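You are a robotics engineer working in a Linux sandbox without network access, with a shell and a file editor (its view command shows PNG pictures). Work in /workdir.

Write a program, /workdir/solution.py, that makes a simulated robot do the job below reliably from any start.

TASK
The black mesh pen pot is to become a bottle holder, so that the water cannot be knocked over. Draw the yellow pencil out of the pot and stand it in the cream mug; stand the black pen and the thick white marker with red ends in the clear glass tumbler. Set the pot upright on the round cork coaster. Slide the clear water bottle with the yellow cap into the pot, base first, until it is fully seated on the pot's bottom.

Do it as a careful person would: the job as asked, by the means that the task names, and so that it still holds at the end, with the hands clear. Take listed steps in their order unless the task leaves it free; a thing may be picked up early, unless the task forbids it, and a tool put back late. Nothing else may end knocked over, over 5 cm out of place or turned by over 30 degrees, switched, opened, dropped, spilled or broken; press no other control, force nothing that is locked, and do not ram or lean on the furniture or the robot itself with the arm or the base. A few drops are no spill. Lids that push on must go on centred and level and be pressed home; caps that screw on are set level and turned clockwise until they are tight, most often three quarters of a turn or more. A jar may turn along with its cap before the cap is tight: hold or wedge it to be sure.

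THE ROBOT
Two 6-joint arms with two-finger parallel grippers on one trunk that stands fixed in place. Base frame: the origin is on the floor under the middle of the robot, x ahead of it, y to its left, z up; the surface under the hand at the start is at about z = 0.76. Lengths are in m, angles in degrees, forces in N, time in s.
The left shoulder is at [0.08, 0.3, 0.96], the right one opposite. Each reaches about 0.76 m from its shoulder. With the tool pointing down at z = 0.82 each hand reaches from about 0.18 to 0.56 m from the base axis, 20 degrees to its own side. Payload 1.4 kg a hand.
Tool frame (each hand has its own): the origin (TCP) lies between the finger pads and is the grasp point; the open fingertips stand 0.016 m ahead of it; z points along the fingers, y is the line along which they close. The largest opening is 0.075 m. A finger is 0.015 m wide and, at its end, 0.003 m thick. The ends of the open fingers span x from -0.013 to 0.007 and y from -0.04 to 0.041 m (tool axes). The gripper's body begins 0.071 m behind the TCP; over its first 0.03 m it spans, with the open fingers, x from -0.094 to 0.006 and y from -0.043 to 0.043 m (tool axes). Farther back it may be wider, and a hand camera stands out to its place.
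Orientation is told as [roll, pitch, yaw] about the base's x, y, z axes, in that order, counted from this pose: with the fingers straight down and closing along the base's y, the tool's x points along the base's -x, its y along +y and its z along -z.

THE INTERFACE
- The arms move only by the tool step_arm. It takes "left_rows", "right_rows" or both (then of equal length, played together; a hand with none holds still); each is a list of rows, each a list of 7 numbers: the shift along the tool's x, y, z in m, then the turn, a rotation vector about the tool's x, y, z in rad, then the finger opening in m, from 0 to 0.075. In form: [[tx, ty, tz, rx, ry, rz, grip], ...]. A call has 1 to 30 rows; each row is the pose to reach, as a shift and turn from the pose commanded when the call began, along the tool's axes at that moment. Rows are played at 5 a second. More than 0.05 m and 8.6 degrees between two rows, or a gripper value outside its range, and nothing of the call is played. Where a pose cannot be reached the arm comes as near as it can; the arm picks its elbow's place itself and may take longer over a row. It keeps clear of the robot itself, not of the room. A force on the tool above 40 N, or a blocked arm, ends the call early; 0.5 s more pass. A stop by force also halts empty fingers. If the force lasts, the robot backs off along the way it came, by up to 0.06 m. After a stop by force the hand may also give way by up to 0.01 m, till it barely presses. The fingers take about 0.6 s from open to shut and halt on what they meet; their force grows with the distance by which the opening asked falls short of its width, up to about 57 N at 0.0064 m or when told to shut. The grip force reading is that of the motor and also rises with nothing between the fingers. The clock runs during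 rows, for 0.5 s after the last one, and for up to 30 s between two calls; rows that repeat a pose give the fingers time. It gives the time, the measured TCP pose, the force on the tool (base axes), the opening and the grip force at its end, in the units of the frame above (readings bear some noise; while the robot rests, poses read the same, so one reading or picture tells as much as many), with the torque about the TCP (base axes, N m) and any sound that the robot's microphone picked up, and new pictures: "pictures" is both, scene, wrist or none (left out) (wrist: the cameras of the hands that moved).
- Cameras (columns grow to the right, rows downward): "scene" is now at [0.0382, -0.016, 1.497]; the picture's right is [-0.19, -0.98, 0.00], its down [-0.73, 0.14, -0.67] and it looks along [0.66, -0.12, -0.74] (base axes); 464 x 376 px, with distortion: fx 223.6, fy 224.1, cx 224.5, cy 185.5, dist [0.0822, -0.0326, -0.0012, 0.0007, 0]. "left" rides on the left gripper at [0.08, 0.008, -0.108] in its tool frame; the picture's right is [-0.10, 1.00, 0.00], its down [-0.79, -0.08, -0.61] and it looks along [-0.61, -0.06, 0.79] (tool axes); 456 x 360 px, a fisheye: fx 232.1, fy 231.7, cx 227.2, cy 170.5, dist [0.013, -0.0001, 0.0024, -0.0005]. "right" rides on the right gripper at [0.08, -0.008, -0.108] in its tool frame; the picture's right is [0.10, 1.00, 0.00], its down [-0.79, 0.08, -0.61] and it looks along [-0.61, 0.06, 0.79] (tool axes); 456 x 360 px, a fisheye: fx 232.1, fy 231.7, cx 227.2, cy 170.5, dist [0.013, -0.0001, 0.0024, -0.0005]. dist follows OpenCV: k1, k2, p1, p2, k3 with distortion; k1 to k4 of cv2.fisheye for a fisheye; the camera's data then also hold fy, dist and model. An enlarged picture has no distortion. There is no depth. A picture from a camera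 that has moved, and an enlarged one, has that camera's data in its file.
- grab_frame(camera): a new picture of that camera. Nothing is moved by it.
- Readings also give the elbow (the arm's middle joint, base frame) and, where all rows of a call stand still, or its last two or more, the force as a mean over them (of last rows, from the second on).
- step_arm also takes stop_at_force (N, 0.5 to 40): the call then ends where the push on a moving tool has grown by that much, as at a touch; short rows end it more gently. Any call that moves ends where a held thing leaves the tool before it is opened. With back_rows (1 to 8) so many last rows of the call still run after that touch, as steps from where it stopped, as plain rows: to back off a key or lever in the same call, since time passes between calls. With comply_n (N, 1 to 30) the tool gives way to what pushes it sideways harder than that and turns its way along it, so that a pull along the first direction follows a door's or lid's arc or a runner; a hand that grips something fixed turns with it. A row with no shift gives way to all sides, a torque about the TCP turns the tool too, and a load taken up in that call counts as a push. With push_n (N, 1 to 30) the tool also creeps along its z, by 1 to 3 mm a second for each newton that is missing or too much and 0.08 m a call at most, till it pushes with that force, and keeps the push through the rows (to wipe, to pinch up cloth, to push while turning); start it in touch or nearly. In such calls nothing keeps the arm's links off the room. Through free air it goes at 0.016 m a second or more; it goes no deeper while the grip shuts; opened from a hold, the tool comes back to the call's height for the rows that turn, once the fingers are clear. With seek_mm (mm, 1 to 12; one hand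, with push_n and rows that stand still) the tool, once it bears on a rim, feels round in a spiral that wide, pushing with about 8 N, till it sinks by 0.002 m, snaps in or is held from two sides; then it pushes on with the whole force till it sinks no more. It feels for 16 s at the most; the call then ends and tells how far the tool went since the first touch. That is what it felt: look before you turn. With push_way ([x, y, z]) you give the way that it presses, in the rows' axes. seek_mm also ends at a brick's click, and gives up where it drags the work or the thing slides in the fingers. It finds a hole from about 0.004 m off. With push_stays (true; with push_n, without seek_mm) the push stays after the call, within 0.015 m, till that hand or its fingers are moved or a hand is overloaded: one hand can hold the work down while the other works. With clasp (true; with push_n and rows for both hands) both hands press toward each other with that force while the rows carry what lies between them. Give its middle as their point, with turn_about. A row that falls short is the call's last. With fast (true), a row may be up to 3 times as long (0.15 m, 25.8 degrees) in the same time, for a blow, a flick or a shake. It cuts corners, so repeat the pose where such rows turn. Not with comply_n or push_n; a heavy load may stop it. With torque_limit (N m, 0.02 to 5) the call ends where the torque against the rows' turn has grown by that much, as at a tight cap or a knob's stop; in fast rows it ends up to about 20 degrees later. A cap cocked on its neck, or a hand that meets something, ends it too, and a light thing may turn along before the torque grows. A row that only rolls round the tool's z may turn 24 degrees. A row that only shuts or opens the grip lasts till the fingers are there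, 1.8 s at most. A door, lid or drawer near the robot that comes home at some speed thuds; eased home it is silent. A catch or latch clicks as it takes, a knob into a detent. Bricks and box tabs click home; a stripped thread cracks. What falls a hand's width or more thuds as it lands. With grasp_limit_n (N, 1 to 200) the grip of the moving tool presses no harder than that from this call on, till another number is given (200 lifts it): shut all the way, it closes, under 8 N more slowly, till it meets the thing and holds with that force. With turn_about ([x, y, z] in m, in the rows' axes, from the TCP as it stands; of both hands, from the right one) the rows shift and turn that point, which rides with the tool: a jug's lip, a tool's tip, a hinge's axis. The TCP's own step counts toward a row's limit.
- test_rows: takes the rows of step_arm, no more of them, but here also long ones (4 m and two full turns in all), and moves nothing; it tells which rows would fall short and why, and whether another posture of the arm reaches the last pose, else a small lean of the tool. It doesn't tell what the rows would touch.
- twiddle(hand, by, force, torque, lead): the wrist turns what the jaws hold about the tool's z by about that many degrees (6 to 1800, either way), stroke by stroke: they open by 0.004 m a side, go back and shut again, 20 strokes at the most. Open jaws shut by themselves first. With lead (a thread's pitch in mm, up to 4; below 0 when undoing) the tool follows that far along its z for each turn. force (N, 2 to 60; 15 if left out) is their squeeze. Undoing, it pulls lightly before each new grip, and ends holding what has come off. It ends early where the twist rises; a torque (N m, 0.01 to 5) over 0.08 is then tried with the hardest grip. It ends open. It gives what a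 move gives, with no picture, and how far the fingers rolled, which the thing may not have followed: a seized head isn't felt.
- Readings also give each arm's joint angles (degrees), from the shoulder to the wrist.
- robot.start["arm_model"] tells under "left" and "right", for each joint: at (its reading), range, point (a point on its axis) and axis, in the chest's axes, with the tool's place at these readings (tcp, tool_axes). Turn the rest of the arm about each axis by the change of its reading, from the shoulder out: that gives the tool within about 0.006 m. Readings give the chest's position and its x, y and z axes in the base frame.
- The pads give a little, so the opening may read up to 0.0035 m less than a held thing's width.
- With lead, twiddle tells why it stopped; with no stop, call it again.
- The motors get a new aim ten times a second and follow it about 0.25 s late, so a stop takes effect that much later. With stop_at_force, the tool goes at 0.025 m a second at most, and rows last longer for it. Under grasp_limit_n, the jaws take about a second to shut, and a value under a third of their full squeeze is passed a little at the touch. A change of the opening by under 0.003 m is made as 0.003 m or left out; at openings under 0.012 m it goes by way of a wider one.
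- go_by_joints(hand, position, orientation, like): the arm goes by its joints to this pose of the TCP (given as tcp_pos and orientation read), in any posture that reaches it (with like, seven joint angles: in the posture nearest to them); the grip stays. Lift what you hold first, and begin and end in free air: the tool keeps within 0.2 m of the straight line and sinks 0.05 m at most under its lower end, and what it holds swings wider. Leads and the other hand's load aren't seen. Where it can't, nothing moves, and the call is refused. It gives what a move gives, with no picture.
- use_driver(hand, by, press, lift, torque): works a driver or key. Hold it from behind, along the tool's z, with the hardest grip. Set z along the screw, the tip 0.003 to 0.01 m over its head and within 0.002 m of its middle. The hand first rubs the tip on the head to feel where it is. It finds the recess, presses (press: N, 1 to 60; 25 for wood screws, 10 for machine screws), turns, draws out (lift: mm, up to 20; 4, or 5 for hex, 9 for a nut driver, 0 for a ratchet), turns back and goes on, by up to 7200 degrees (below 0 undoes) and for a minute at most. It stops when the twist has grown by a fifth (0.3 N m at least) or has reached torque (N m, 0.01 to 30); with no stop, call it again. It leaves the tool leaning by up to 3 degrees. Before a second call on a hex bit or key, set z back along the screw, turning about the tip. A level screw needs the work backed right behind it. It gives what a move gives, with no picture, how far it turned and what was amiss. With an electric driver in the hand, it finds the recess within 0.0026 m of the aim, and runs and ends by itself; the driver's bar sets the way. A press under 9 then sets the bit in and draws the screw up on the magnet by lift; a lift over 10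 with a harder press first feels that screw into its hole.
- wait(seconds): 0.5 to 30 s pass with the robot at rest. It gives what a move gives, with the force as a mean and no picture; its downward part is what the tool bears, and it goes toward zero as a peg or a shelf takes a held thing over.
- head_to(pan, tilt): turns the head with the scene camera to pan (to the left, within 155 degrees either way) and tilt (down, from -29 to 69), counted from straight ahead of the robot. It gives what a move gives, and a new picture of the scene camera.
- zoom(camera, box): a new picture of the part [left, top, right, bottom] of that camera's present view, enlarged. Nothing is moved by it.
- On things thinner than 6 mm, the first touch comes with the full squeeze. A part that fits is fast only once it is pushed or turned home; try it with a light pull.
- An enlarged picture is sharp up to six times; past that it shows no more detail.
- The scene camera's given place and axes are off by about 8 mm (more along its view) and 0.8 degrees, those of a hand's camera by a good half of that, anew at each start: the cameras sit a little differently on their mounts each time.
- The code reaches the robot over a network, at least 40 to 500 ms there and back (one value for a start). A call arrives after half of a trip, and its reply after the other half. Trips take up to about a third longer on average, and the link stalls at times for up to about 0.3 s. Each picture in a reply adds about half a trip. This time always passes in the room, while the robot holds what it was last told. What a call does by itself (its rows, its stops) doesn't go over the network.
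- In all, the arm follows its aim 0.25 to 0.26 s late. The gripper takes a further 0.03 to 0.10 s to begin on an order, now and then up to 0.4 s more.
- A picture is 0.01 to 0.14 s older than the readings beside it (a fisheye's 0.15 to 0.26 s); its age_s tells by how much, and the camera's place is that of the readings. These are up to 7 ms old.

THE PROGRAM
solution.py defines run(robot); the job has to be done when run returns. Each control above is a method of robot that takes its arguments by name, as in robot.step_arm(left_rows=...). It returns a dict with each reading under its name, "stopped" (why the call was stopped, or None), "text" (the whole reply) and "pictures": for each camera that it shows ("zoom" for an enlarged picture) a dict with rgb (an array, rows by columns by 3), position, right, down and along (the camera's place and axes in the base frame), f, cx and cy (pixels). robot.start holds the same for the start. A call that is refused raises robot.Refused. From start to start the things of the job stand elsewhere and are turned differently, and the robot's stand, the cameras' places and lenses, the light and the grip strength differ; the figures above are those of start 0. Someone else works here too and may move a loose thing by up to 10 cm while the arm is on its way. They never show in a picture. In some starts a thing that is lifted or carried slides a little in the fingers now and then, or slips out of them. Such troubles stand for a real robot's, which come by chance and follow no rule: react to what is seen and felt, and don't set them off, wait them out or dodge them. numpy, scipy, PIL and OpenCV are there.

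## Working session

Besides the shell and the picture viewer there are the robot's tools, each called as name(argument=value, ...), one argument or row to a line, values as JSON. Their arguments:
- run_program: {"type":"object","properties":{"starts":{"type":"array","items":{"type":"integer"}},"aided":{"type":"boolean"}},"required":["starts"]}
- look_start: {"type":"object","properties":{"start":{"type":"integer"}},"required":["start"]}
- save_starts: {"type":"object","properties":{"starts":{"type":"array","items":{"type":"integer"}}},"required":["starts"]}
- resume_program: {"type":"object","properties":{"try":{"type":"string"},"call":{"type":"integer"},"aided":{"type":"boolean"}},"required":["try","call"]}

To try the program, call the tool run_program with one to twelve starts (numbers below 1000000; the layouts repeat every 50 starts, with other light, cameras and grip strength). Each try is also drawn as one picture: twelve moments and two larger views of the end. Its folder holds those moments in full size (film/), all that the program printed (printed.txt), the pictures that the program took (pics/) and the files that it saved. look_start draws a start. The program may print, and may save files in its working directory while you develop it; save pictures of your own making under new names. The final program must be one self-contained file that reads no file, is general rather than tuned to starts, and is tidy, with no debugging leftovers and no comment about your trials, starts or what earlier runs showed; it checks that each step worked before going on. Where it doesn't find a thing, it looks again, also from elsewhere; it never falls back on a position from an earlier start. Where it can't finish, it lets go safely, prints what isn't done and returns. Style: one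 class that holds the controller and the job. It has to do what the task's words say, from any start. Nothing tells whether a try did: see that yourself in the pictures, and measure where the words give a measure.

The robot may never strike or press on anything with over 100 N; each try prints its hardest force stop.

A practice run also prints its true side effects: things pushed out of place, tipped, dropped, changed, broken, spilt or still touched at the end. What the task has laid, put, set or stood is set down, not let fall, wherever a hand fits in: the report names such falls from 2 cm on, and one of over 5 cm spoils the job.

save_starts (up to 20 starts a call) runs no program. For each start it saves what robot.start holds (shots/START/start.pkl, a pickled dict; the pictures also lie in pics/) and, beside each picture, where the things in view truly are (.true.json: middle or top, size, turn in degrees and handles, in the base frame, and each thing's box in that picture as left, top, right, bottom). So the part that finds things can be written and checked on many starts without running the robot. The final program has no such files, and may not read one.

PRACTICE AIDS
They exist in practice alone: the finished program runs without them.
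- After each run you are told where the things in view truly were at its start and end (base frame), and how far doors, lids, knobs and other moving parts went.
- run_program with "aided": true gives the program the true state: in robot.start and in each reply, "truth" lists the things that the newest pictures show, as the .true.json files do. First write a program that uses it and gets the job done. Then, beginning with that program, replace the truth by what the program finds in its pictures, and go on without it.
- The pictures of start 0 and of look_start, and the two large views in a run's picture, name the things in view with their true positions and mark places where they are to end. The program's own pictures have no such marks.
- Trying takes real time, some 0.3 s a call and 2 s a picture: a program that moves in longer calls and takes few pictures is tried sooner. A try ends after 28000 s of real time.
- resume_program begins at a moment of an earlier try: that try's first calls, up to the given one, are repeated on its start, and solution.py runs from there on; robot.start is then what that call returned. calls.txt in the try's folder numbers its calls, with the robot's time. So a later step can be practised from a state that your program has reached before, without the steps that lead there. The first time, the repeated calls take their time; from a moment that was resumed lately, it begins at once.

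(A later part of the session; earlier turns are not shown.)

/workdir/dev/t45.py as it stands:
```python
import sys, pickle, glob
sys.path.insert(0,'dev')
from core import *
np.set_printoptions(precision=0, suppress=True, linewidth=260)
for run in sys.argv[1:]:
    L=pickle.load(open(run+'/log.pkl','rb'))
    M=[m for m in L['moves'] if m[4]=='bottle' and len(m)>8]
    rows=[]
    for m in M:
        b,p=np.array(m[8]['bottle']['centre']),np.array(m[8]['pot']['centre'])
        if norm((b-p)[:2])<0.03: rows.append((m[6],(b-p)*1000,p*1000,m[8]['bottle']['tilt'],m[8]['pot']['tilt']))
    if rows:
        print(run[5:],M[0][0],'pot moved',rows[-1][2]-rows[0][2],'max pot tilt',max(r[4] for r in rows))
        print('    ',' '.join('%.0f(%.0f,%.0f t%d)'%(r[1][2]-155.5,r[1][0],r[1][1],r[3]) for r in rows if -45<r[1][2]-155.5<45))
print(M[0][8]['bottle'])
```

run_program(
  starts=[59,60,61,62,63,64,65,66,67,68,69,70],
  aided=true,
)

```text
start 59: the program ran to its end; ended at 552 s after 336 calls; force stops 0; side effects: none; picture: runs/033_start59/film.png
truly, at the start (base frame, m): pencil middle [0.506, 0.023, 0.849], turned -116.0 degrees; mug middle [0.608, 0.327, 0.807], turned 89.0 degrees; marker pen middle [0.475, -0.005, 0.831], turned 109.0 degrees; tumbler middle [0.65, 0.042, 0.806], turned 162.0 degrees; pen middle [0.477, 0.018, 0.835], turned -61.0 degrees; pen pot middle [0.492, -0.006, 0.809], turned 3.0 degrees; coaster middle [0.7, -0.09, 0.763], turned 127.0 degrees; water bottle middle [0.528, -0.266, 0.866], turned 165.0 degrees; lid middle [0.528, -0.266, 0.97], turned 165.0 degrees; control key middle [0.467, -0.589, 0.785], slid to -0.0 (shut 0.0, open 0.004); backtick key middle [0.54, -0.571, 0.792], slid to -0.0 (shut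 0.0, open 0.004); caps lock key middle [0.505, -0.586, 0.788], slid to -0.0 (shut 0.0, open 0.004); tab key middle [0.523, -0.58, 0.79], slid to -0.0 (shut 0.0, open 0.004); shift key middle [0.487, -0.595, 0.787], slid to -0.0 (shut 0.0, open 0.004); escape key middle [0.564, -0.566, 0.795], slid to -0.0 (shut 0.0, open 0.004); meta key middle [0.472, -0.612, 0.785], slid to -0.0 (shut 0.0, open 0.004)
truly, at the end (base frame, m): pencil middle [0.616, 0.279, 0.852], turned 104.0 degrees; mug middle [0.608, 0.327, 0.807], turned 89.0 degrees; marker pen middle [0.624, 0.039, 0.839], turned 19.0 degrees; tumbler middle [0.65, 0.042, 0.806], turned 162.0 degrees; pen middle [0.679, 0.047, 0.842], turned 175.0 degrees; pen pot middle [0.704, -0.085, 0.815], turned 4.0 degrees; coaster middle [0.701, -0.089, 0.763], turned 126.0 degrees; water bottle middle [0.702, -0.085, 0.876], turned -178.0 degrees; backtick key middle [0.54, -0.571, 0.792], slid to -0.0 (shut 0.0, open 0.004); lid middle [0.702, -0.085, 0.98], turned -178.0 degrees; escape key middle [0.564, -0.566, 0.795], slid to -0.0 (shut 0.0, open 0.004)
truly, parts that move: control key slides from 0 (shut) to 4 (open) mm: -0 at the start, -0 to -0 on the way, -0 at the end; backtick key slides from 0 (shut) to 4 (open) mm: -0 at the start, -0 to -0 on the way, -0 at the end; caps lock key slides from 0 (shut) to 4 (open) mm: -0 at the start, -0 to -0 on the way, -0 at the end; tab key slides from 0 (shut) to 4 (open) mm: -0 at the start, -0 to -0 on the way, -0 at the end; shift key slides from 0 (shut) to 4 (open) mm: -0 at the start, -0 to -0 on the way, -0 at the end; escape key slides from 0 (shut) to 4 (open) mm: -0 at the start, -0 to -0 on the way, -0 at the end; meta key slides from 0 (shut) to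 4 (open) mm: -0 at the start, -0 to -0 on the way, -0 at the end; one key slides from 0 (shut) to 4 (open) mm: -0 at the start, -0 to -0 on the way, -0 at the end
The job is done.

start 60: the program ran to its end; ended at 641 s after 332 calls; force stops 0; side effects: none; picture: runs/033_start60/film.png
truly, at the start (base frame, m): pencil middle [0.476, 0.027, 0.849], turned 150.0 degrees; mug middle [0.569, 0.213, 0.807], turned 116.0 degrees; marker pen middle [0.45, 0.06, 0.831], turned 16.0 degrees; tumbler middle [0.641, 0.02, 0.806], turned 157.0 degrees; pen middle [0.473, 0.056, 0.835], turned -155.0 degrees; pen pot middle [0.448, 0.043, 0.809], turned -91.0 degrees; coaster middle [0.453, -0.125, 0.763], turned 21.0 degrees; water bottle middle [0.62, -0.21, 0.866], turned -131.0 degrees; lid middle [0.62, -0.21, 0.97], turned -131.0 degrees; backtick key middle [0.49, -0.621, 0.792], slid to -0.0 (shut 0.0, open 0.004); escape key middle [0.514, -0.616, 0.795], slid to -0.0 (shut 0.0, open 0.004); tab key middle [0.473, -0.63, 0.79], slid to -0.0 (shut 0.0, open 0.004); control key middle [0.417, -0.639, 0.785], slid to -0.0 (shut 0.0, open 0.004); caps lock key middle [0.455, -0.636, 0.788], slid to -0.0 (shut 0.0, open 0.004); shift key middle [0.437, -0.645, 0.787], slid to -0.0 (shut 0.0, open 0.004); one key middle [0.494, -0.64, 0.792], slid to -0.0 (shut 0.0, open 0.004)
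truly, at the end (base frame, m): pencil middle [0.577, 0.166, 0.851], turned 89.0 degrees; mug middle [0.569, 0.213, 0.807], turned 116.0 degrees; marker pen middle [0.619, 0.007, 0.84], turned 30.0 degrees; tumbler middle [0.641, 0.02, 0.806], turned 157.0 degrees; pen middle [0.661, 0.041, 0.841], turned -135.0 degrees; pen pot middle [0.454, -0.12, 0.815], turned -94.0 degrees; coaster middle [0.455, -0.125, 0.763], turned 21.0 degrees; water bottle middle [0.457, -0.119, 0.876], turned -112.0 degrees; lid middle [0.457, -0.119, 0.98], turned -112.0 degrees; control key middle [0.417, -0.639, 0.785], slid to -0.0 (shut 0.0, open 0.004)
truly, parts that move: backtick key slides from 0 (shut) to 4 (open) mm: -0 at the start, -0 to -0 on the way, -0 at the end; escape key slides from 0 (shut) to 4 (open) mm: -0 at the start, -0 to -0 on the way, -0 at the end; tab key slides from 0 (shut) to 4 (open) mm: -0 at the start, -0 to -0 on the way, -0 at the end; control key slides from 0 (shut) to 4 (open) mm: -0 at the start, -0 to -0 on the way, -0 at the end; caps lock key slides from 0 (shut) to 4 (open) mm: -0 at the start, -0 to -0 on the way, -0 at the end; shift key slides from 0 (shut) to 4 (open) mm: -0 at the start, -0 to -0 on the way, -0 at the end; one key slides from 0 (shut) to 4 (open) mm: -0 at the start, -0 to -0 on the way, -0 at the end; monitor power button slides from 0 (shut) to 2 (open) mm: -0 at the start, -0 to -0 on the way, -0 at the end
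The job is done.

start 61: the program ran to its end; ended at 743 s after 539 calls; force stops 0; side effects: none; picture: runs/033_start61/film.png
truly, at the start (base frame, m): pencil middle [0.445, 0.066, 0.849], turned 65.0 degrees; mug middle [0.527, 0.246, 0.807], turned 126.0 degrees; marker pen middle [0.476, 0.094, 0.831], turned -70.0 degrees; tumbler middle [0.666, 0.053, 0.806], turned 81.0 degrees; pen middle [0.474, 0.071, 0.835], turned 120.0 degrees; pen pot middle [0.459, 0.095, 0.809], turned -176.0 degrees; coaster middle [0.494, -0.139, 0.763], turned -71.0 degrees; water bottle middle [0.615, -0.163, 0.866], turned 81.0 degrees; lid middle [0.615, -0.163, 0.97], turned 81.0 degrees; backtick key middle [0.49, -0.571, 0.792], slid to -0.0 (shut 0.0, open 0.004); escape key middle [0.514, -0.566, 0.795], slid to -0.0 (shut 0.0, open 0.004); tab key middle [0.473, -0.58, 0.79], slid to -0.0 (shut 0.0, open 0.004); control key middle [0.417, -0.589, 0.785], slid to -0.0 (shut 0.0, open 0.004); caps lock key middle [0.455, -0.586, 0.788], slid to -0.0 (shut 0.0, open 0.004); shift key middle [0.437, -0.595, 0.787], slid to -0.0 (shut 0.0, open 0.004); one key middle [0.494, -0.59, 0.792], slid to -0.0 (shut 0.0, open 0.004)
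truly, at the end (base frame, m): pencil middle [0.514, 0.211, 0.851], turned 44.0 degrees; mug middle [0.527, 0.246, 0.807], turned 126.0 degrees; marker pen middle [0.642, 0.054, 0.84], turned -11.0 degrees; tumbler middle [0.666, 0.053, 0.806], turned 81.0 degrees; pen middle [0.696, 0.049, 0.842], turned -179.0 degrees; pen pot middle [0.499, -0.137, 0.815], turned -172.0 degrees; coaster middle [0.495, -0.138, 0.763], turned -72.0 degrees; water bottle middle [0.5, -0.136, 0.876], turned 86.0 degrees; lid middle [0.5, -0.135, 0.98], turned 86.0 degrees; control key middle [0.417, -0.589, 0.785], slid to -0.0 (shut 0.0, open 0.004); shift key middle [0.437, -0.595, 0.787], slid to -0.0 (shut 0.0, open 0.004); meta key middle [0.422, -0.612, 0.785], slid to -0.0 (shut 0.0, open 0.004); z key middle [0.444, -0.625, 0.787], slid to -0.0 (shut 0.0, open 0.004)
truly, parts that move: backtick key slides from 0 (shut) to 4 (open) mm: -0 at the start, -0 to -0 on the way, -0 at the end; escape key slides from 0 (shut) to 4 (open) mm: -0 at the start, -0 to -0 on the way, -0 at the end; tab key slides from 0 (shut) to 4 (open) mm: -0 at the start, -0 to -0 on the way, -0 at the end; control key slides from 0 (shut) to 4 (open) mm: -0 at the start, -0 to -0 on the way, -0 at the end; caps lock key slides from 0 (shut) to 4 (open) mm: -0 at the start, -0 to -0 on the way, -0 at the end; shift key slides from 0 (shut) to 4 (open) mm: -0 at the start, -0 to -0 on the way, -0 at the end; one key slides from 0 (shut) to 4 (open) mm: -0 at the start, -0 to -0 on the way, -0 at the end; monitor power button slides from 0 (shut) to 2 (open) mm: -0 at the start, -0 to -0 on the way, -0 at the end
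Setback: there is no way to move the pen.
Setback: there is no way to move the pen.
Setback: there is no way to move the pen.
Setback: there is no room to take the pen.
Setback: the pen is not where it was.
Setback: there is no way to move the pen.
Setback: the fingers missed the pen.
Setback: there is no way to move the pen.
Setback: there is no way to move the pen.
Setback: there is no room to take the pen.
Setback: there is no room to take the pen.
Not done: the pen is not in its place at the tumbler.

start 62: the program ran to its end; ended at 465 s after 329 calls; force stops 0; side effects: none; picture: runs/033_start62/film.png
truly, at the start (base frame, m): pencil middle [0.527, 0.111, 0.849], turned -87.0 degrees; mug middle [0.554, 0.328, 0.807], turned 62.0 degrees; marker pen middle [0.514, 0.072, 0.831], turned 139.0 degrees; tumbler middle [0.721, 0.072, 0.806], turned -107.0 degrees; pen middle [0.504, 0.093, 0.835], turned -32.0 degrees; pen pot middle [0.529, 0.079, 0.809], turned 33.0 degrees; coaster middle [0.641, -0.113, 0.763], turned 152.0 degrees; water bottle middle [0.595, -0.251, 0.866], turned -80.0 degrees; lid middle [0.595, -0.251, 0.97], turned -80.0 degrees; control key middle [0.467, -0.589, 0.785], slid to -0.0 (shut 0.0, open 0.004); backtick key middle [0.54, -0.571, 0.792], slid to -0.0 (shut 0.0, open 0.004); caps lock key middle [0.505, -0.586, 0.788], slid to -0.0 (shut 0.0, open 0.004); tab key middle [0.523, -0.58, 0.79], slid to -0.0 (shut 0.0, open 0.004); shift key middle [0.487, -0.595, 0.787], slid to -0.0 (shut 0.0, open 0.004); escape key middle [0.564, -0.566, 0.795], slid to -0.0 (shut 0.0, open 0.004); meta key middle [0.472, -0.612, 0.785], slid to -0.0 (shut 0.0, open 0.004)
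truly, at the end (base frame, m): pencil middle [0.528, 0.307, 0.838], turned 1.0 degrees; mug middle [0.554, 0.328, 0.807], turned 63.0 degrees; marker pen middle [0.737, 0.09, 0.84], turned -130.0 degrees; tumbler middle [0.721, 0.072, 0.806], turned -107.0 degrees; pen middle [0.691, 0.074, 0.841], turned -8.0 degrees; pen pot middle [0.642, -0.111, 0.815], turned 42.0 degrees; coaster middle [0.642, -0.113, 0.763], turned 152.0 degrees; water bottle middle [0.645, -0.111, 0.876], turned -63.0 degrees; lid middle [0.645, -0.111, 0.98], turned -63.0 degrees; backtick key middle [0.54, -0.571, 0.792], slid to -0.0 (shut 0.0, open 0.004)
truly, parts that move: control key slides from 0 (shut) to 4 (open) mm: -0 at the start, -0 to -0 on the way, -0 at the end; backtick key slides from 0 (shut) to 4 (open) mm: -0 at the start, -0 to -0 on the way, -0 at the end; caps lock key slides from 0 (shut) to 4 (open) mm: -0 at the start, -0 to -0 on the way, -0 at the end; tab key slides from 0 (shut) to 4 (open) mm: -0 at the start, -0 to -0 on the way, -0 at the end; shift key slides from 0 (shut) to 4 (open) mm: -0 at the start, -0 to -0 on the way, -0 at the end; escape key slides from 0 (shut) to 4 (open) mm: -0 at the start, -0 to -0 on the way, -0 at the end; meta key slides from 0 (shut) to 4 (open) mm: -0 at the start, -0 to -0 on the way, -0 at the end; one key slides from 0 (shut) to 4 (open) mm: -0 at the start, -0 to -0 on the way, -0 at the end
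The job is done.

start 63: the program ran to its end; ended at 531 s after 337 calls; force stops 0; side effects: none; picture: runs/033_start63/film.png
truly, at the start (base frame, m): pencil middle [0.628, 0.153, 0.849], turned -125.0 degrees; mug middle [0.476, 0.279, 0.807], turned -29.0 degrees; marker pen middle [0.594, 0.131, 0.831], turned 101.0 degrees; tumbler middle [0.634, 0.251, 0.806], turned 75.0 degrees; pen middle [0.599, 0.153, 0.835], turned -70.0 degrees; pen pot middle [0.61, 0.127, 0.809], turned -5.0 degrees; coaster middle [0.584, 0.003, 0.763], turned 65.0 degrees; water bottle middle [0.57, -0.166, 0.866], turned 40.0 degrees; lid middle [0.57, -0.166, 0.97], turned 40.0 degrees; backtick key middle [0.49, -0.521, 0.792], slid to -0.0 (shut 0.0, open 0.004); control key middle [0.417, -0.539, 0.785], slid to -0.0 (shut 0.0, open 0.004); tab key middle [0.473, -0.53, 0.79], slid to -0.0 (shut 0.0, open 0.004); caps lock key middle [0.455, -0.536, 0.788], slid to -0.0 (shut 0.0, open 0.004); escape key middle [0.514, -0.516, 0.795], slid to -0.0 (shut 0.0, open 0.004); shift key middle [0.437, -0.545, 0.787], slid to -0.0 (shut 0.0, open 0.004); one key middle [0.494, -0.54, 0.792], slid to -0.0 (shut 0.0, open 0.004)
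truly, at the end (base frame, m): pencil middle [0.491, 0.29, 0.852], turned 178.0 degrees; mug middle [0.476, 0.279, 0.807], turned -29.0 degrees; marker pen middle [0.653, 0.266, 0.84], turned -135.0 degrees; tumbler middle [0.634, 0.251, 0.806], turned 75.0 degrees; pen middle [0.612, 0.233, 0.841], turned 31.0 degrees; pen pot middle [0.586, 0.002, 0.815], turned -15.0 degrees; coaster middle [0.584, 0.003, 0.763], turned 65.0 degrees; water bottle middle [0.587, 0.005, 0.876], turned 42.0 degrees; control key middle [0.417, -0.539, 0.785], slid to -0.0 (shut 0.0, open 0.004); caps lock key middle [0.455, -0.536, 0.788], slid to -0.0 (shut 0.0, open 0.004); shift key middle [0.437, -0.545, 0.787], slid to -0.0 (shut 0.0, open 0.004); backtick key middle [0.49, -0.521, 0.792], slid to -0.0 (shut 0.0, open 0.004); meta key middle [0.422, -0.562, 0.785], slid to -0.0 (shut 0.0, open 0.004); escape key middle [0.514, -0.516, 0.795], slid to -0.0 (shut 0.0, open 0.004); microphone middle [0.274, -0.703, 1.199], turned to -0.0 degrees (shut -90.0, open 90.0); one key middle [0.494, -0.54, 0.792], slid to -0.0 (shut 0.0, open 0.004)
truly, parts that move: backtick key slides from 0 (shut) to 4 (open) mm: -0 at the start, -0 to -0 on the way, -0 at the end; control key slides from 0 (shut) to 4 (open) mm: -0 at the start, -0 to -0 on the way, -0 at the end; tab key slides from 0 (shut) to 4 (open) mm: -0 at the start, -0 to -0 on the way, -0 at the end; caps lock key slides from 0 (shut) to 4 (open) mm: -0 at the start, -0 to -0 on the way, -0 at the end; escape key slides from 0 (shut) to 4 (open) mm: -0 at the start, -0 to -0 on the way, -0 at the end; shift key slides from 0 (shut) to 4 (open) mm: -0 at the start, -0 to -0 on the way, -0 at the end; one key slides from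 0 (shut) to 4 (open) mm: -0 at the start, -0 to -0 on the way, -0 at the end; function one key slides from 0 (shut) to 4 (open) mm: -0 at the start, -0 to -0 on the way, -0 at the end
The job is done.

start 64: the program ran to its end; ended at 477 s after 328 calls; force stops 0; side effects: none; picture: runs/033_start64/film.png
truly, at the start (base frame, m): pencil middle [0.416, -0.078, 0.849], turned 129.0 degrees; mug middle [0.416, 0.17, 0.807], turned 5.0 degrees; marker pen middle [0.404, -0.038, 0.831], turned -6.0 degrees; tumbler middle [0.612, 0.083, 0.806], turned 169.0 degrees; pen middle [0.424, -0.05, 0.835], turned -176.0 degrees; pen pot middle [0.396, -0.053, 0.809], turned -112.0 degrees; coaster middle [0.569, -0.084, 0.763], turned 159.0 degrees; water bottle middle [0.419, -0.264, 0.866], turned 95.0 degrees; lid middle [0.419, -0.264, 0.97], turned 95.0 degrees; control key middle [0.367, -0.639, 0.785], slid to -0.0 (shut 0.0, open 0.004); backtick key middle [0.44, -0.621, 0.792], slid to -0.0 (shut 0.0, open 0.004); tab key middle [0.423, -0.63, 0.79], slid to -0.0 (shut 0.0, open 0.004); pen middle [0.74, 0.345, 0.765], turned -6.0 degrees; caps lock key middle [0.405, -0.636, 0.788], slid to -0.0 (shut 0.0, open 0.004); escape key middle [0.464, -0.616, 0.795], slid to -0.0 (shut 0.0, open 0.004); shift key middle [0.387, -0.645, 0.787], slid to -0.0 (shut 0.0, open 0.004)
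truly, at the end (base frame, m): pencil middle [0.424, 0.151, 0.851], turned 151.0 degrees; mug middle [0.416, 0.17, 0.807], turned 5.0 degrees; marker pen middle [0.613, 0.059, 0.84], turned 89.0 degrees; tumbler middle [0.612, 0.083, 0.806], turned 169.0 degrees; pen middle [0.615, 0.112, 0.841], turned -100.0 degrees; pen pot middle [0.573, -0.09, 0.815], turned -104.0 degrees; coaster middle [0.57, -0.084, 0.763], turned 159.0 degrees; water bottle middle [0.573, -0.093, 0.876], turned 90.0 degrees; lid middle [0.573, -0.094, 0.98], turned 90.0 degrees; backtick key middle [0.44, -0.621, 0.792], slid to -0.0 (shut 0.0, open 0.004); escape key middle [0.464, -0.616, 0.795], slid to -0.0 (shut 0.0, open 0.004); tab key middle [0.423, -0.63, 0.79], slid to -0.0 (shut 0.0, open 0.004); control key middle [0.367, -0.639, 0.785], slid to -0.0 (shut 0.0, open 0.004); caps lock key middle [0.405, -0.636, 0.788], slid to -0.0 (shut 0.0, open 0.004); shift key middle [0.387, -0.645, 0.787], slid to -0.0 (shut 0.0, open 0.004)
truly, parts that move: control key slides from 0 (shut) to 4 (open) mm: -0 at the start, -0 to -0 on the way, -0 at the end; backtick key slides from 0 (shut) to 4 (open) mm: -0 at the start, -0 to -0 on the way, -0 at the end; tab key slides from 0 (shut) to 4 (open) mm: -0 at the start, -0 to -0 on the way, -0 at the end; caps lock key slides from 0 (shut) to 4 (open) mm: -0 at the start, -0 to -0 on the way, -0 at the end; escape key slides from 0 (shut) to 4 (open) mm: -0 at the start, -0 to -0 on the way, -0 at the end; shift key slides from 0 (shut) to 4 (open) mm: -0 at the start, -0 to -0 on the way, -0 at the end; one key slides from 0 (shut) to 4 (open) mm: -0 at the start, -0 to -0 on the way, -0 at the end; function one key slides from 0 (shut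) to 4 (open) mm: -0 at the start, -0 to -0 on the way, -0 at the end
The job is done.

start 65: the program ran to its end; ended at 495 s after 332 calls; force stops 0; side effects: none; picture: runs/033_start65/film.png
truly, at the start (base frame, m): pencil middle [0.428, 0.052, 0.849], turned 45.0 degrees; mug middle [0.558, 0.258, 0.807], turned 130.0 degrees; marker pen middle [0.466, 0.067, 0.831], turned -89.0 degrees; tumbler middle [0.569, 0.037, 0.806], turned 88.0 degrees; pen middle [0.457, 0.046, 0.835], turned 100.0 degrees; pen pot middle [0.451, 0.074, 0.809], turned 164.0 degrees; coaster middle [0.448, -0.056, 0.763], turned 106.0 degrees; water bottle middle [0.511, -0.326, 0.866], turned -82.0 degrees; backtick key middle [0.49, -0.621, 0.792], slid to -0.0 (shut 0.0, open 0.004); escape key middle [0.514, -0.616, 0.795], slid to -0.0 (shut 0.0, open 0.004); tab key middle [0.473, -0.63, 0.79], slid to -0.0 (shut 0.0, open 0.004); control key middle [0.417, -0.639, 0.785], slid to -0.0 (shut 0.0, open 0.004); caps lock key middle [0.455, -0.636, 0.788], slid to -0.0 (shut 0.0, open 0.004); shift key middle [0.437, -0.645, 0.787], slid to -0.0 (shut 0.0, open 0.004); one key middle [0.494, -0.64, 0.792], slid to -0.0 (shut 0.0, open 0.004); function one key middle [0.518, -0.64, 0.795], slid to -0.0 (shut 0.0, open 0.004)
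truly, at the end (base frame, m): pencil middle [0.552, 0.235, 0.838], turned 12.0 degrees; mug middle [0.558, 0.258, 0.807], turned 130.0 degrees; marker pen middle [0.586, 0.036, 0.839], turned -84.0 degrees; tumbler middle [0.569, 0.037, 0.806], turned 88.0 degrees; pen middle [0.54, 0.034, 0.841], turned 10.0 degrees; pen pot middle [0.453, -0.059, 0.815], turned 170.0 degrees; coaster middle [0.449, -0.056, 0.763], turned 105.0 degrees; water bottle middle [0.456, -0.062, 0.876], turned -58.0 degrees; lid middle [0.456, -0.062, 0.98], turned -58.0 degrees; control key middle [0.417, -0.639, 0.785], slid to -0.0 (shut 0.0, open 0.004)
truly, parts that move: backtick key slides from 0 (shut) to 4 (open) mm: -0 at the start, -0 to -0 on the way, -0 at the end; escape key slides from 0 (shut) to 4 (open) mm: -0 at the start, -0 to -0 on the way, -0 at the end; tab key slides from 0 (shut) to 4 (open) mm: -0 at the start, -0 to -0 on the way, -0 at the end; control key slides from 0 (shut) to 4 (open) mm: -0 at the start, -0 to -0 on the way, -0 at the end; caps lock key slides from 0 (shut) to 4 (open) mm: -0 at the start, -0 to -0 on the way, -0 at the end; shift key slides from 0 (shut) to 4 (open) mm: -0 at the start, -0 to -0 on the way, -0 at the end; one key slides from 0 (shut) to 4 (open) mm: -0 at the start, -0 to -0 on the way, -0 at the end; function one key slides from 0 (shut) to 4 (open) mm: -0 at the start, -0 to -0 on the way, -0 at the end
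The job is done.

start 66: the program ran to its end; ended at 483 s after 330 calls; force stops 0; side effects: none; picture: runs/033_start66/film.png
truly, at the start (base frame, m): pencil middle [0.455, -0.059, 0.849], turned 114.0 degrees; mug middle [0.501, 0.224, 0.807], turned -79.0 degrees; marker pen middle [0.454, -0.018, 0.831], turned -20.0 degrees; tumbler middle [0.554, 0.014, 0.806], turned 83.0 degrees; pen middle [0.47, -0.034, 0.835], turned 169.0 degrees; pen pot middle [0.442, -0.03, 0.809], turned -127.0 degrees; coaster middle [0.629, -0.126, 0.763], turned 126.0 degrees; water bottle middle [0.468, -0.334, 0.866], turned -99.0 degrees; control key middle [0.417, -0.639, 0.785], slid to -0.0 (shut 0.0, open 0.004); caps lock key middle [0.455, -0.636, 0.788], slid to -0.0 (shut 0.0, open 0.004); shift key middle [0.437, -0.645, 0.787], slid to -0.0 (shut 0.0, open 0.004); tab key middle [0.473, -0.63, 0.79], slid to -0.0 (shut 0.0, open 0.004); backtick key middle [0.49, -0.621, 0.792], slid to -0.0 (shut 0.0, open 0.004); escape key middle [0.514, -0.616, 0.795], slid to -0.0 (shut 0.0, open 0.004); meta key middle [0.422, -0.662, 0.785], slid to -0.0 (shut 0.0, open 0.004); one key middle [0.494, -0.64, 0.792], slid to -0.0 (shut 0.0, open 0.004)
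truly, at the end (base frame, m): pencil middle [0.502, 0.223, 0.838], turned 90.0 degrees; mug middle [0.501, 0.224, 0.807], turned -79.0 degrees; marker pen middle [0.539, -0.005, 0.84], turned 45.0 degrees; tumbler middle [0.554, 0.014, 0.806], turned 83.0 degrees; pen middle [0.576, 0.034, 0.842], turned -134.0 degrees; pen pot middle [0.631, -0.125, 0.815], turned -142.0 degrees; coaster middle [0.63, -0.126, 0.763], turned 126.0 degrees; water bottle middle [0.635, -0.124, 0.876], turned -96.0 degrees; lid middle [0.635, -0.124, 0.98], turned -96.0 degrees; control key middle [0.417, -0.639, 0.785], slid to -0.0 (shut 0.0, open 0.004)
truly, parts that move: control key slides from 0 (shut) to 4 (open) mm: -0 at the start, -0 to -0 on the way, -0 at the end; caps lock key slides from 0 (shut) to 4 (open) mm: -0 at the start, -0 to -0 on the way, -0 at the end; shift key slides from 0 (shut) to 4 (open) mm: -0 at the start, -0 to -0 on the way, -0 at the end; tab key slides from 0 (shut) to 4 (open) mm: -0 at the start, -0 to -0 on the way, -0 at the end; backtick key slides from 0 (shut) to 4 (open) mm: -0 at the start, -0 to -0 on the way, -0 at the end; escape key slides from 0 (shut) to 4 (open) mm: -0 at the start, -0 to -0 on the way, -0 at the end; meta key slides from 0 (shut) to 4 (open) mm: -0 at the start, -0 to -0 on the way, -0 at the end; one key slides from 0 (shut) to 4 (open) mm: -0 at the start, -0 to -0 on the way, -0 at the end
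The job is done.

start 67: the program ran to its end; ended at 622 s after 341 calls; force stops 0; side effects: none; picture: runs/033_start67/film.png
truly, at the start (base frame, m): pencil middle [0.504, 0.071, 0.849], turned 127.0 degrees; mug middle [0.482, 0.307, 0.807], turned -90.0 degrees; marker pen middle [0.494, 0.111, 0.831], turned -7.0 degrees; tumbler middle [0.6, 0.214, 0.806], turned 82.0 degrees; pen middle [0.513, 0.099, 0.835], turned -178.0 degrees; pen pot middle [0.485, 0.097, 0.809], turned -114.0 degrees; coaster middle [0.626, -0.083, 0.763], turned -87.0 degrees; water bottle middle [0.467, -0.017, 0.866], turned 47.0 degrees; backtick key middle [0.49, -0.571, 0.792], slid to -0.0 (shut 0.0, open 0.004); lid middle [0.467, -0.017, 0.97], turned 47.0 degrees; escape key middle [0.514, -0.566, 0.795], slid to -0.0 (shut 0.0, open 0.004); tab key middle [0.473, -0.58, 0.79], slid to -0.0 (shut 0.0, open 0.004); control key middle [0.417, -0.589, 0.785], slid to -0.0 (shut 0.0, open 0.004); caps lock key middle [0.455, -0.586, 0.788], slid to -0.0 (shut 0.0, open 0.004); shift key middle [0.437, -0.595, 0.787], slid to -0.0 (shut 0.0, open 0.004); one key middle [0.494, -0.59, 0.792], slid to -0.0 (shut 0.0, open 0.004)
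truly, at the end (base frame, m): pencil middle [0.488, 0.295, 0.851], turned 95.0 degrees; mug middle [0.482, 0.307, 0.807], turned -90.0 degrees; marker pen middle [0.585, 0.195, 0.84], turned 62.0 degrees; tumbler middle [0.6, 0.214, 0.806], turned 82.0 degrees; pen middle [0.623, 0.233, 0.841], turned -139.0 degrees; pen pot middle [0.626, -0.08, 0.815], turned -114.0 degrees; coaster middle [0.627, -0.083, 0.763], turned -87.0 degrees; water bottle middle [0.626, -0.082, 0.876], turned 33.0 degrees; lid middle [0.626, -0.082, 0.98], turned 33.0 degrees; control key middle [0.417, -0.589, 0.785], slid to -0.0 (shut 0.0, open 0.004); shift key middle [0.437, -0.595, 0.787], slid to -0.0 (shut 0.0, open 0.004); meta key middle [0.422, -0.612, 0.785], slid to -0.0 (shut 0.0, open 0.004); alt key middle [0.426, -0.636, 0.785], slid to -0.0 (shut 0.0, open 0.004)
truly, parts that move: backtick key slides from 0 (shut) to 4 (open) mm: -0 at the start, -0 to -0 on the way, -0 at the end; escape key slides from 0 (shut) to 4 (open) mm: -0 at the start, -0 to -0 on the way, -0 at the end; tab key slides from 0 (shut) to 4 (open) mm: -0 at the start, -0 to -0 on the way, -0 at the end; control key slides from 0 (shut) to 4 (open) mm: -0 at the start, -0 to -0 on the way, -0 at the end; caps lock key slides from 0 (shut) to 4 (open) mm: -0 at the start, -0 to -0 on the way, -0 at the end; shift key slides from 0 (shut) to 4 (open) mm: -0 at the start, -0 to -0 on the way, -0 at the end; one key slides from 0 (shut) to 4 (open) mm: -0 at the start, -0 to -0 on the way, -0 at the end; monitor power button slides from 0 (shut) to 2 (open) mm: -0 at the start, -0 to -0 on the way, -0 at the end
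The job is done.

start 68: the program ran to its end; ended at 512 s after 340 calls; force stops 0; side effects: none; picture: runs/033_start68/film.png
truly, at the start (base frame, m): pencil middle [0.479, 0.018, 0.849], turned 72.0 degrees; mug middle [0.658, 0.299, 0.807], turned 37.0 degrees; marker pen middle [0.506, 0.049, 0.831], turned -62.0 degrees; tumbler middle [0.644, 0.126, 0.806], turned 72.0 degrees; pen middle [0.507, 0.026, 0.835], turned 127.0 degrees; pen pot middle [0.489, 0.048, 0.809], turned -169.0 degrees; coaster middle [0.707, -0.031, 0.763], turned 117.0 degrees; water bottle middle [0.504, -0.127, 0.866], turned -28.0 degrees; lid middle [0.504, -0.127, 0.97], turned -28.0 degrees; control key middle [0.467, -0.539, 0.785], slid to -0.0 (shut 0.0, open 0.004); caps lock key middle [0.505, -0.536, 0.788], slid to -0.0 (shut 0.0, open 0.004); tab key middle [0.523, -0.53, 0.79], slid to -0.0 (shut 0.0, open 0.004); shift key middle [0.487, -0.545, 0.787], slid to -0.0 (shut 0.0, open 0.004); backtick key middle [0.54, -0.521, 0.792], slid to -0.0 (shut 0.0, open 0.004); escape key middle [0.564, -0.516, 0.795], slid to -0.0 (shut 0.0, open 0.004); meta key middle [0.472, -0.562, 0.785], slid to -0.0 (shut 0.0, open 0.004)
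truly, at the end (base frame, m): pencil middle [0.618, 0.271, 0.851], turned 31.0 degrees; mug middle [0.658, 0.299, 0.807], turned 37.0 degrees; marker pen middle [0.628, 0.108, 0.84], turned 45.0 degrees; tumbler middle [0.644, 0.126, 0.806], turned 72.0 degrees; pen middle [0.669, 0.141, 0.842], turned -155.0 degrees; pen pot middle [0.706, -0.037, 0.815], turned 168.0 degrees; coaster middle [0.708, -0.03, 0.763], turned 117.0 degrees; water bottle middle [0.71, -0.035, 0.876], turned -36.0 degrees; shift key middle [0.487, -0.545, 0.787], slid to -0.0 (shut 0.0, open 0.004); caps lock key middle [0.505, -0.536, 0.788], slid to -0.0 (shut 0.0, open 0.004); tab key middle [0.523, -0.53, 0.79], slid to -0.0 (shut 0.0, open 0.004); backtick key middle [0.54, -0.521, 0.792], slid to -0.0 (shut 0.0, open 0.004); escape key middle [0.564, -0.516, 0.795], slid to -0.0 (shut 0.0, open 0.004); a key middle [0.51, -0.562, 0.788], slid to -0.0 (shut 0.0, open 0.004); one key middle [0.544, -0.54, 0.792], slid to -0.0 (shut 0.0, open 0.004); q key middle [0.528, -0.553, 0.79], slid to -0.0 (shut 0.0, open 0.004)
truly, parts that move: control key slides from 0 (shut) to 4 (open) mm: -0 at the start, -0 to -0 on the way, -0 at the end; caps lock key slides from 0 (shut) to 4 (open) mm: -0 at the start, -0 to -0 on the way, -0 at the end; tab key slides from 0 (shut) to 4 (open) mm: -0 at the start, -0 to -0 on the way, -0 at the end; shift key slides from 0 (shut) to 4 (open) mm: -0 at the start, -0 to -0 on the way, -0 at the end; backtick key slides from 0 (shut) to 4 (open) mm: -0 at the start, -0 to -0 on the way, -0 at the end; escape key slides from 0 (shut) to 4 (open) mm: -0 at the start, -0 to -0 on the way, -0 at the end; meta key slides from 0 (shut) to 4 (open) mm: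 -0 at the start, -0 to -0 on the way, -0 at the end; function one key slides from 0 (shut) to 4 (open) mm: -0 at the start, -0 to -0 on the way, -0 at the end
The job is done.

start 69: the program ran to its end; ended at 514 s after 336 calls; force stops 0; side effects: none; picture: runs/033_start69/film.png
truly, at the start (base frame, m): pencil middle [0.493, 0.068, 0.849], turned 161.0 degrees; mug middle [0.47, 0.322, 0.807], turned -135.0 degrees; marker pen middle [0.462, 0.096, 0.831], turned 27.0 degrees; tumbler middle [0.618, 0.052, 0.806], turned 3.0 degrees; pen middle [0.485, 0.097, 0.835], turned -144.0 degrees; pen pot middle [0.463, 0.079, 0.809], turned -80.0 degrees; coaster middle [0.478, -0.165, 0.763], turned -74.0 degrees; water bottle middle [0.446, -0.049, 0.866], turned -11.0 degrees; lid middle [0.446, -0.049, 0.97], turned -11.0 degrees; backtick key middle [0.49, -0.571, 0.792], slid to -0.0 (shut 0.0, open 0.004); escape key middle [0.514, -0.566, 0.795], slid to -0.0 (shut 0.0, open 0.004); tab key middle [0.473, -0.58, 0.79], slid to -0.0 (shut 0.0, open 0.004); control key middle [0.417, -0.589, 0.785], slid to -0.0 (shut 0.0, open 0.004); caps lock key middle [0.455, -0.586, 0.788], slid to -0.0 (shut 0.0, open 0.004); shift key middle [0.437, -0.595, 0.787], slid to -0.0 (shut 0.0, open 0.004); one key middle [0.494, -0.59, 0.792], slid to -0.0 (shut 0.0, open 0.004)
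truly, at the end (base frame, m): pencil middle [0.488, 0.305, 0.85], turned 90.0 degrees; mug middle [0.47, 0.322, 0.807], turned -135.0 degrees; marker pen middle [0.636, 0.07, 0.84], turned -130.0 degrees; tumbler middle [0.618, 0.052, 0.806], turned 3.0 degrees; pen middle [0.6, 0.03, 0.842], turned 46.0 degrees; pen pot middle [0.483, -0.163, 0.815], turned -78.0 degrees; coaster middle [0.48, -0.165, 0.763], turned -74.0 degrees; water bottle middle [0.484, -0.166, 0.876], turned -31.0 degrees; lid middle [0.484, -0.166, 0.98], turned -31.0 degrees; control key middle [0.417, -0.589, 0.785], slid to -0.0 (shut 0.0, open 0.004); caps lock key middle [0.455, -0.586, 0.788], slid to -0.0 (shut 0.0, open 0.004); shift key middle [0.437, -0.595, 0.787], slid to -0.0 (shut 0.0, open 0.004); meta key middle [0.422, -0.612, 0.785], slid to -0.0 (shut 0.0, open 0.004); alt key middle [0.426, -0.636, 0.785], slid to -0.0 (shut 0.0, open 0.004)
truly, parts that move: backtick key slides from 0 (shut) to 4 (open) mm: -0 at the start, -0 to -0 on the way, -0 at the end; escape key slides from 0 (shut) to 4 (open) mm: -0 at the start, -0 to -0 on the way, -0 at the end; tab key slides from 0 (shut) to 4 (open) mm: -0 at the start, -0 to -0 on the way, -0 at the end; control key slides from 0 (shut) to 4 (open) mm: -0 at the start, -0 to -0 on the way, -0 at the end; caps lock key slides from 0 (shut) to 4 (open) mm: -0 at the start, -0 to -0 on the way, -0 at the end; shift key slides from 0 (shut) to 4 (open) mm: -0 at the start, -0 to -0 on the way, -0 at the end; one key slides from 0 (shut) to 4 (open) mm: -0 at the start, -0 to -0 on the way, -0 at the end; monitor power button slides from 0 (shut) to 2 (open) mm: -0 at the start, -0 to -0 on the way, -0 at the end
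The job is done.

start 70: the program ran to its end; ended at 631 s after 357 calls; force stops 0; side effects: none; picture: runs/033_start70/film.png
truly, at the start (base frame, m): pencil middle [0.507, 0.016, 0.849], turned 163.0 degrees; mug middle [0.548, 0.298, 0.807], turned 70.0 degrees; marker pen middle [0.476, 0.043, 0.831], turned 28.0 degrees; tumbler middle [0.639, 0.139, 0.806], turned -83.0 degrees; pen middle [0.499, 0.044, 0.835], turned -142.0 degrees; pen pot middle [0.477, 0.026, 0.809], turned -78.0 degrees; coaster middle [0.622, -0.186, 0.763], turned 154.0 degrees; water bottle middle [0.437, -0.091, 0.866], turned -35.0 degrees; lid middle [0.437, -0.091, 0.97], turned -35.0 degrees; backtick key middle [0.49, -0.621, 0.792], slid to -0.0 (shut 0.0, open 0.004); escape key middle [0.514, -0.616, 0.795], slid to -0.0 (shut 0.0, open 0.004); tab key middle [0.473, -0.63, 0.79], slid to -0.0 (shut 0.0, open 0.004); control key middle [0.417, -0.639, 0.785], slid to -0.0 (shut 0.0, open 0.004); caps lock key middle [0.455, -0.636, 0.788], slid to -0.0 (shut 0.0, open 0.004); shift key middle [0.437, -0.645, 0.787], slid to -0.0 (shut 0.0, open 0.004); one key middle [0.494, -0.64, 0.792], slid to -0.0 (shut 0.0, open 0.004)
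truly, at the end (base frame, m): pencil middle [0.543, 0.25, 0.851], turned 91.0 degrees; mug middle [0.548, 0.298, 0.807], turned 70.0 degrees; marker pen middle [0.62, 0.123, 0.839], turned 25.0 degrees; tumbler middle [0.639, 0.139, 0.806], turned -83.0 degrees; pen middle [0.661, 0.158, 0.843], turned -131.0 degrees; pen pot middle [0.627, -0.185, 0.815], turned -79.0 degrees; coaster middle [0.624, -0.186, 0.763], turned 154.0 degrees; water bottle middle [0.627, -0.187, 0.876], turned -45.0 degrees; lid middle [0.627, -0.187, 0.98], turned -45.0 degrees
truly, parts that move: backtick key slides from 0 (shut) to 4 (open) mm: -0 at the start, -0 to -0 on the way, -0 at the end; escape key slides from 0 (shut) to 4 (open) mm: -0 at the start, -0 to -0 on the way, -0 at the end; tab key slides from 0 (shut) to 4 (open) mm: -0 at the start, -0 to -0 on the way, -0 at the end; control key slides from 0 (shut) to 4 (open) mm: -0 at the start, -0 to -0 on the way, -0 at the end; caps lock key slides from 0 (shut) to 4 (open) mm: -0 at the start, -0 to -0 on the way, -0 at the end; shift key slides from 0 (shut) to 4 (open) mm: -0 at the start, -0 to -0 on the way, -0 at the end; one key slides from 0 (shut) to 4 (open) mm: -0 at the start, -0 to -0 on the way, -0 at the end; monitor power button slides from 0 (shut) to 2 (open) mm: -0 at the start, -0 to -0 on the way, -0 at the end
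Setback: the fingers missed the pen.
The job is done.
```

```bash
cd /workdir; grep -E 'PRINT|STOCK|PICK|inside pen |TRUE|SET DOWN' runs/033_start61/dev.txt | cut -c1-160 | sed -n '1,70p'
```

```text
[37 40/123s]   inside pen pot [467.1  77.1   4.2] tilt 5 q 2.21 3
[37 40/125s]   inside pen tumbler [660.2  72.6  14. ] tilt 24 q 0.50 3
[37 40/125s] STOCK [{'pencil': 'mug'}, {'pen': 'tumbler', 'marker': 'tumbler'}, {'pot': 'coaster'}, {'bottle': 'pot'}]
[37 40/151s] PICK pencil right
[46 68/182s]   inside pen pot [467.4  76.4   3.7] tilt 5 q 2.26 3
[89 129/303s] SET DOWN
[101 137/350s]   inside pen pot [466.5  75.7   4.3] tilt 5 q 2.27 3
[101 137/350s]   inside pen tumbler [689.5  62.6  15. ] tilt 30 q 0.51 3
[101 137/350s] STOCK [{'pen': 'tumbler', 'marker': 'tumbler'}, {'pot': 'coaster'}, {'bottle': 'pot'}]
[101 137/377s] PICK marker left
[109 167/411s]   inside pen pot [465.3  77.1   4.6] tilt 6 q 2.06 3
[149 222/520s] SET DOWN
[161 229/554s]   inside pen pot [465.1  76.    3.4] tilt 6 q 2.00 3
[161 229/555s]   inside pen tumbler [666.4  47.9  14.7] tilt 25 q 0.52 3
[161 229/555s] STOCK [{'pen': 'tumbler'}, {'pot': 'coaster'}, {'bottle': 'pot'}]
[161 229/564s] PICK pen left
[169 251/592s]   inside pen pot [467.3  78.8   4.3] tilt 7 q 2.11 3
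[220 318/732s] SET DOWN
[232 325/766s]   inside pen pot [478.1 115.1   4.6] tilt 29 q 0.56 3
[232 325/767s]   inside pen tumbler [677.4  45.5  14.6] tilt 11 q 1.99 3
[232 325/767s] STOCK [{'pot': 'coaster'}, {'bottle': 'pot'}]
[232 325/768s] PICK pot right
[270 387/873s] SET DOWN
[282 392/902s]   inside pen pot [ 524.6 -152.4    9.7] tilt 35 q 0.55 3
[282 392/902s]   inside pen tumbler [676.9  45.5  14.6] tilt 12 q 1.93 3
[282 392/902s] STOCK [{'bottle': 'pot'}]
[282 392/903s] PICK bottle right
[333 477/1127s] SET DOWN
[345 482/1154s]   inside pen pot [ 520.  -148.3    9.5] tilt 34 q 1.52 3
[345 482/1154s]   inside pen tumbler [672.1  49.3  15.7] tilt 17 q 0.78 3
[345 482/1154s] STOCK [{'pen': 'tumbler'}]
PRINT Setback: there is no way to move the pen.
[357 497/1190s]   inside pen pot [ 519.9 -148.6    9.6] tilt 34 q 1.52 3
[357 497/1191s]   inside pen tumbler [672.8  49.2  15.2] tilt 17 q 0.80 3
[357 497/1191s] STOCK [{'pen': 'tumbler'}]
PRINT Setback: there is no way to move the pen.
[369 511/1226s]   inside pen pot [ 520.8 -145.     9.1] tilt 34 q 1.49 3
[369 511/1226s]   inside pen tumbler [671.2  50.1  15.3] tilt 18 q 0.79 3
[369 511/1226s] STOCK [{'pen': 'tumbler'}]
PRINT Setback: there is no way to move the pen.
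[381 525/1257s]   inside pen pot [ 517.5 -141.6    9.2] tilt 32 q 1.28 3
[381 525/1257s]   inside pen tumbler [652.5  62.7  14.5] tilt 9 q 0.80 3
[381 525/1257s] STOCK [{'pen': 'tumbler'}]
[381 525/1262s] PICK pen left
[389 543/1282s]   inside pen pot [ 518.7 -150.2   10.6] tilt 34 q 1.34 3
[395 551/1296s]   inside pen pot [ 519.9 -148.     9.5] tilt 34 q 1.49 3
PRINT Setback: there is no room to take the pen.
[407 559/1320s]   inside pen pot [ 514.7 -150.1    9.9] tilt 34 q 1.15 3
[407 559/1320s]   inside pen tumbler [684.   43.8  15.6] tilt 8 q 0.85 3
[407 559/1320s] STOCK [{'pen': 'tumbler'}]
[407 559/1325s] PICK pen left
[415 579/1345s]   inside pen pot [ 512.5 -119.2    9.6] tilt 30 q 0.41 3
[420 579/1352s]   inside pen pot [ 508.8 -120.1    9. ] tilt 28 q 0.34 3
PRINT Setback: the pen is not where it was.
[432 589/1378s]   inside pen pot [ 519.5 -149.6    9.9] tilt 34 q 1.50 3
[432 589/1378s]   inside pen tumbler [682.8  42.5  14.2] tilt 7 q 0.85 3
[432 589/1378s] STOCK [{'pen': 'tumbler'}]
PRINT Setback: there is no way to move the pen.
[444 604/1409s]   inside pen pot [ 517.8 -132.2    9.7] tilt 32 q 1.25 3
[444 604/1409s]   inside pen tumbler [673.1  49.4  15.1] tilt 17 q 0.78 3
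[444 604/1409s] STOCK [{'pen': 'tumbler'}]
[444 604/1414s] PICK pen left
[452 624/1434s]   inside pen pot [ 522.  -135.9    9.5] tilt 34 q 1.34 3
PRINT Setback: the fingers missed the pen.
[470 646/1473s]   inside pen pot [ 519.6 -149.7    9.6] tilt 34 q 1.53 3
[470 646/1474s]   inside pen tumbler [682.8  43.1  15. ] tilt 6 q 0.90 3
[470 646/1474s] STOCK [{'pen': 'tumbler'}]
PRINT Setback: there is no way to move the pen.
[482 661/1507s]   inside pen pot [ 519.6 -149.4   10. ] tilt 34 q 1.47 3
[482 661/1508s]   inside pen tumbler [658.1  59.9  14.3] tilt 7 q 0.75 3
```

```bash
cd /workdir && grep -B14 -A8 'PRINT Set' runs/033_start70/dev.txt | cut -c1-170; grep -H -E 'TRUE|TEXT|STALL|RISEN' runs/033*/dev.txt | cut -c1-170; python3 dev/t45.py runs/033*
```

```text
[155 263/578s]  plan pen left cost 8.9 [500.1  49.2 884.6] az -21 dip 36
[155 263/582s]  plan pen right cost 20.2 [504.3  45.7 884.5] az 32 dip 20
[155 263/582s] PICK pen left
[157 286/592s]  fingers left 0.024 gap 0.0238
[158 290/596s]   settle [ 1.8 -0.6 -2.5  0.1  0.1 -0.3] lead [0. 0. 0. 0. 0. 0.]
[159 290/599s]   learn left True [ 0.1  0.9 -0.1 -0.  -0.   0.1]
[163 290/609s]   stand bottle [440.8 -91.8   0. ] tilt 0 q 1.79 3 8649
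[163 290/610s]   stand pot [478.2  26.1   0. ] tilt 0 q 1.38 3 8649
[163 290/611s]   inside pen pot [488.8  38.6   3.7] tilt 8 q 1.45 3
[163 290/611s]  plan pen left cost 9.4 [496.5  47.6 884.3] az -20 dip 37
[164 297/615s]   settle [-0.8 -0.4  1.6 -0.1 -0.1 -0. ] lead [0. 0. 0. 0. 0. 0.]
[167 303/621s]   settle [ 1.3 -0.1  0.5 -0.1 -0.3 -0. ] lead [-0.6  1.  -0.5  0.2  0.2  0.1]
[168 306/624s]  fingers left 0.0 gap 0.0
[169 307/626s]  fingers left 0.024 gap 0.0241
PRINT Setback: the fingers missed the pen.
[178 317/646s]   stand stand [808.8 -12.9   0. ] tilt 0 q 2.09 1 107520
[178 317/647s]   stand bottle [441.9 -92.7   0. ] tilt 0 q 1.80 1 107520
[178 317/648s]   stand mug [547.1 281.7   0. ] tilt 0 q 1.68 1 107520
[178 317/649s]   stand pot [484.4  25.8   0. ] tilt 0 q 1.43 1 107520
[178 317/650s]   stand coaster [ 627.9 -190.8    0. ] tilt 0 q 1.62 1 107520
[178 317/650s]   stand tumbler [644.6 138.3   0. ] tilt 0 q 4.41 1 107520
[179 317/657s]   learn left True [-0.  -0.5  0.1  0.1  0.  -0.2]
[181 317/663s]   learn right True [-0.1  0.2  0.1  0.   0.   0. ]
runs/033_start68/dev.txt:   TRUE move pot [-3. -7. -1.] tilt 0 call 308
033_start59 right pot moved [1. 1. 0.] max pot tilt 0
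     30(1,-2 t1) 29(-1,-1 t1) 25(-1,-1 t0) 16(-2,-1 t0) 4(-1,0 t0) -8(-1,-1 t0) -20(-1,-1 t1) -33(-1,-1 t1) -43(0,0 t1)
033_start60 right pot moved [2. 5. 0.] max pot tilt 5
     28(1,5 t1) 28(1,4 t2) 27(0,3 t2) 18(0,3 t2) 5(1,3 t2) -4(2,3 t2) -8(4,3 t2) -18(0,-3 t2) -20(-1,-2 t2) -26(0,-2 t3) -28(1,0 t3) -34(1,0 t2)
033_start61 right pot moved [1. 0. 0.] max pot tilt 0
     25(2,-2 t1) 23(0,-1 t1) 13(0,0 t1) -0(-1,0 t1) -11(-1,0 t1) -22(0,1 t2) -26(-1,-1 t1) -37(-2,-1 t1)
033_start62 right pot moved [1. 1. 0.] max pot tilt 0
     30(-1,-2 t1) 30(2,-1 t0) 24(1,-1 t1) 7(1,-1 t1) -7(0,-1 t1) -9(2,0 t0) -16(1,0 t1) -28(1,0 t1) -41(0,-1 t1)
033_start63 right pot moved [0. 0. 0.] max pot tilt 0
     32(0,0 t1) 32(0,0 t0) 27(0,1 t0) 19(0,1 t0) 6(0,1 t1) -11(-1,1 t1) -20(1,2 t0) -28(1,2 t0) -37(1,2 t0)
033_start64 right pot moved [ 1. -6.  0.] max pot tilt 0
     29(-4,3 t1) 27(5,1 t1) 26(5,-2 t2) 25(5,-2 t2) 17(3,-4 t3) 9(4,-3 t2) -4(4,-2 t2) -13(3,-1 t2) -26(2,-1 t3) -37(3,-1 t3)
033_start65 right pot moved [1. 2. 0.] max pot tilt 0
     26(0,3 t1) 22(1,2 t1) 24(1,2 t1) 24(0,0 t1) 17(-1,-2 t1) 6(0,-2 t1) -8(0,-2 t1) -18(-1,-2 t1) -28(1,0 t1) -36(0,-2 t1)
033_start66 right pot moved [0. 0. 0.] max pot tilt 0
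     30(3,-2 t2) 30(2,0 t2) 26(0,-1 t1) 24(0,2 t1) 15(-1,0 t1) 4(2,-1 t1) -6(1,-1 t1) -20(1,0 t1) -30(0,-2 t1) -36(2,-1 t1)
033_start67 right pot moved [0. 0. 0.] max pot tilt 0
     32(-1,2 t1) 29(-2,1 t0) 18(-2,-2 t1) 22(0,-1 t1) 22(0,-1 t1) 8(0,-1 t1) -3(-1,-2 t1) -13(-1,-2 t1) -20(-1,-1 t1) -32(-1,-2 t1) -41(-1,-2 t1)
033_start68 right pot moved [ 1. -5.  0.] max pot tilt 3
     36(-2,2 t1) 34(-2,2 t1) 32(-2,2 t0) 22(2,-7 t1) 23(3,-5 t1) 12(3,-5 t1) -3(2,-4 t1) -5(3,-2 t2) -6(2,-2 t2) -20(-1,1 t3) -24(-1,1 t3) -32(1,3 t2) -30(3,4 t1) -41(2,4 t1)
033_start69 right pot moved [2. 0. 0.] max pot tilt 0
     25(-4,4 t1) 22(1,1 t1) 22(1,0 t1) 14(1,-1 t1) 6(1,-2 t1) -2(0,-2 t1) -18(0,-2 t1) -26(1,-3 t1) -39(1,-3 t1)
033_start70 right pot moved [1. 0. 0.] max pot tilt 0
     29(0,0 t1) 28(0,-2 t1) 15(0,-2 t0) 21(0,-1 t1) 8(-1,-2 t1) -3(-1,-1 t1) -11(0,-1 t1) -22(-2,-2 t1) -35(-1,-2 t1) -41(0,-2 t1)
{'name': 'water bottle', 'centre': [0.439, -0.089, 0.898], 'size': [0.064, 0.064, 0.213], 'yaw': -35.0, 'tilt': 1, 'foot_top_z': [0.79, 1.005]}
```

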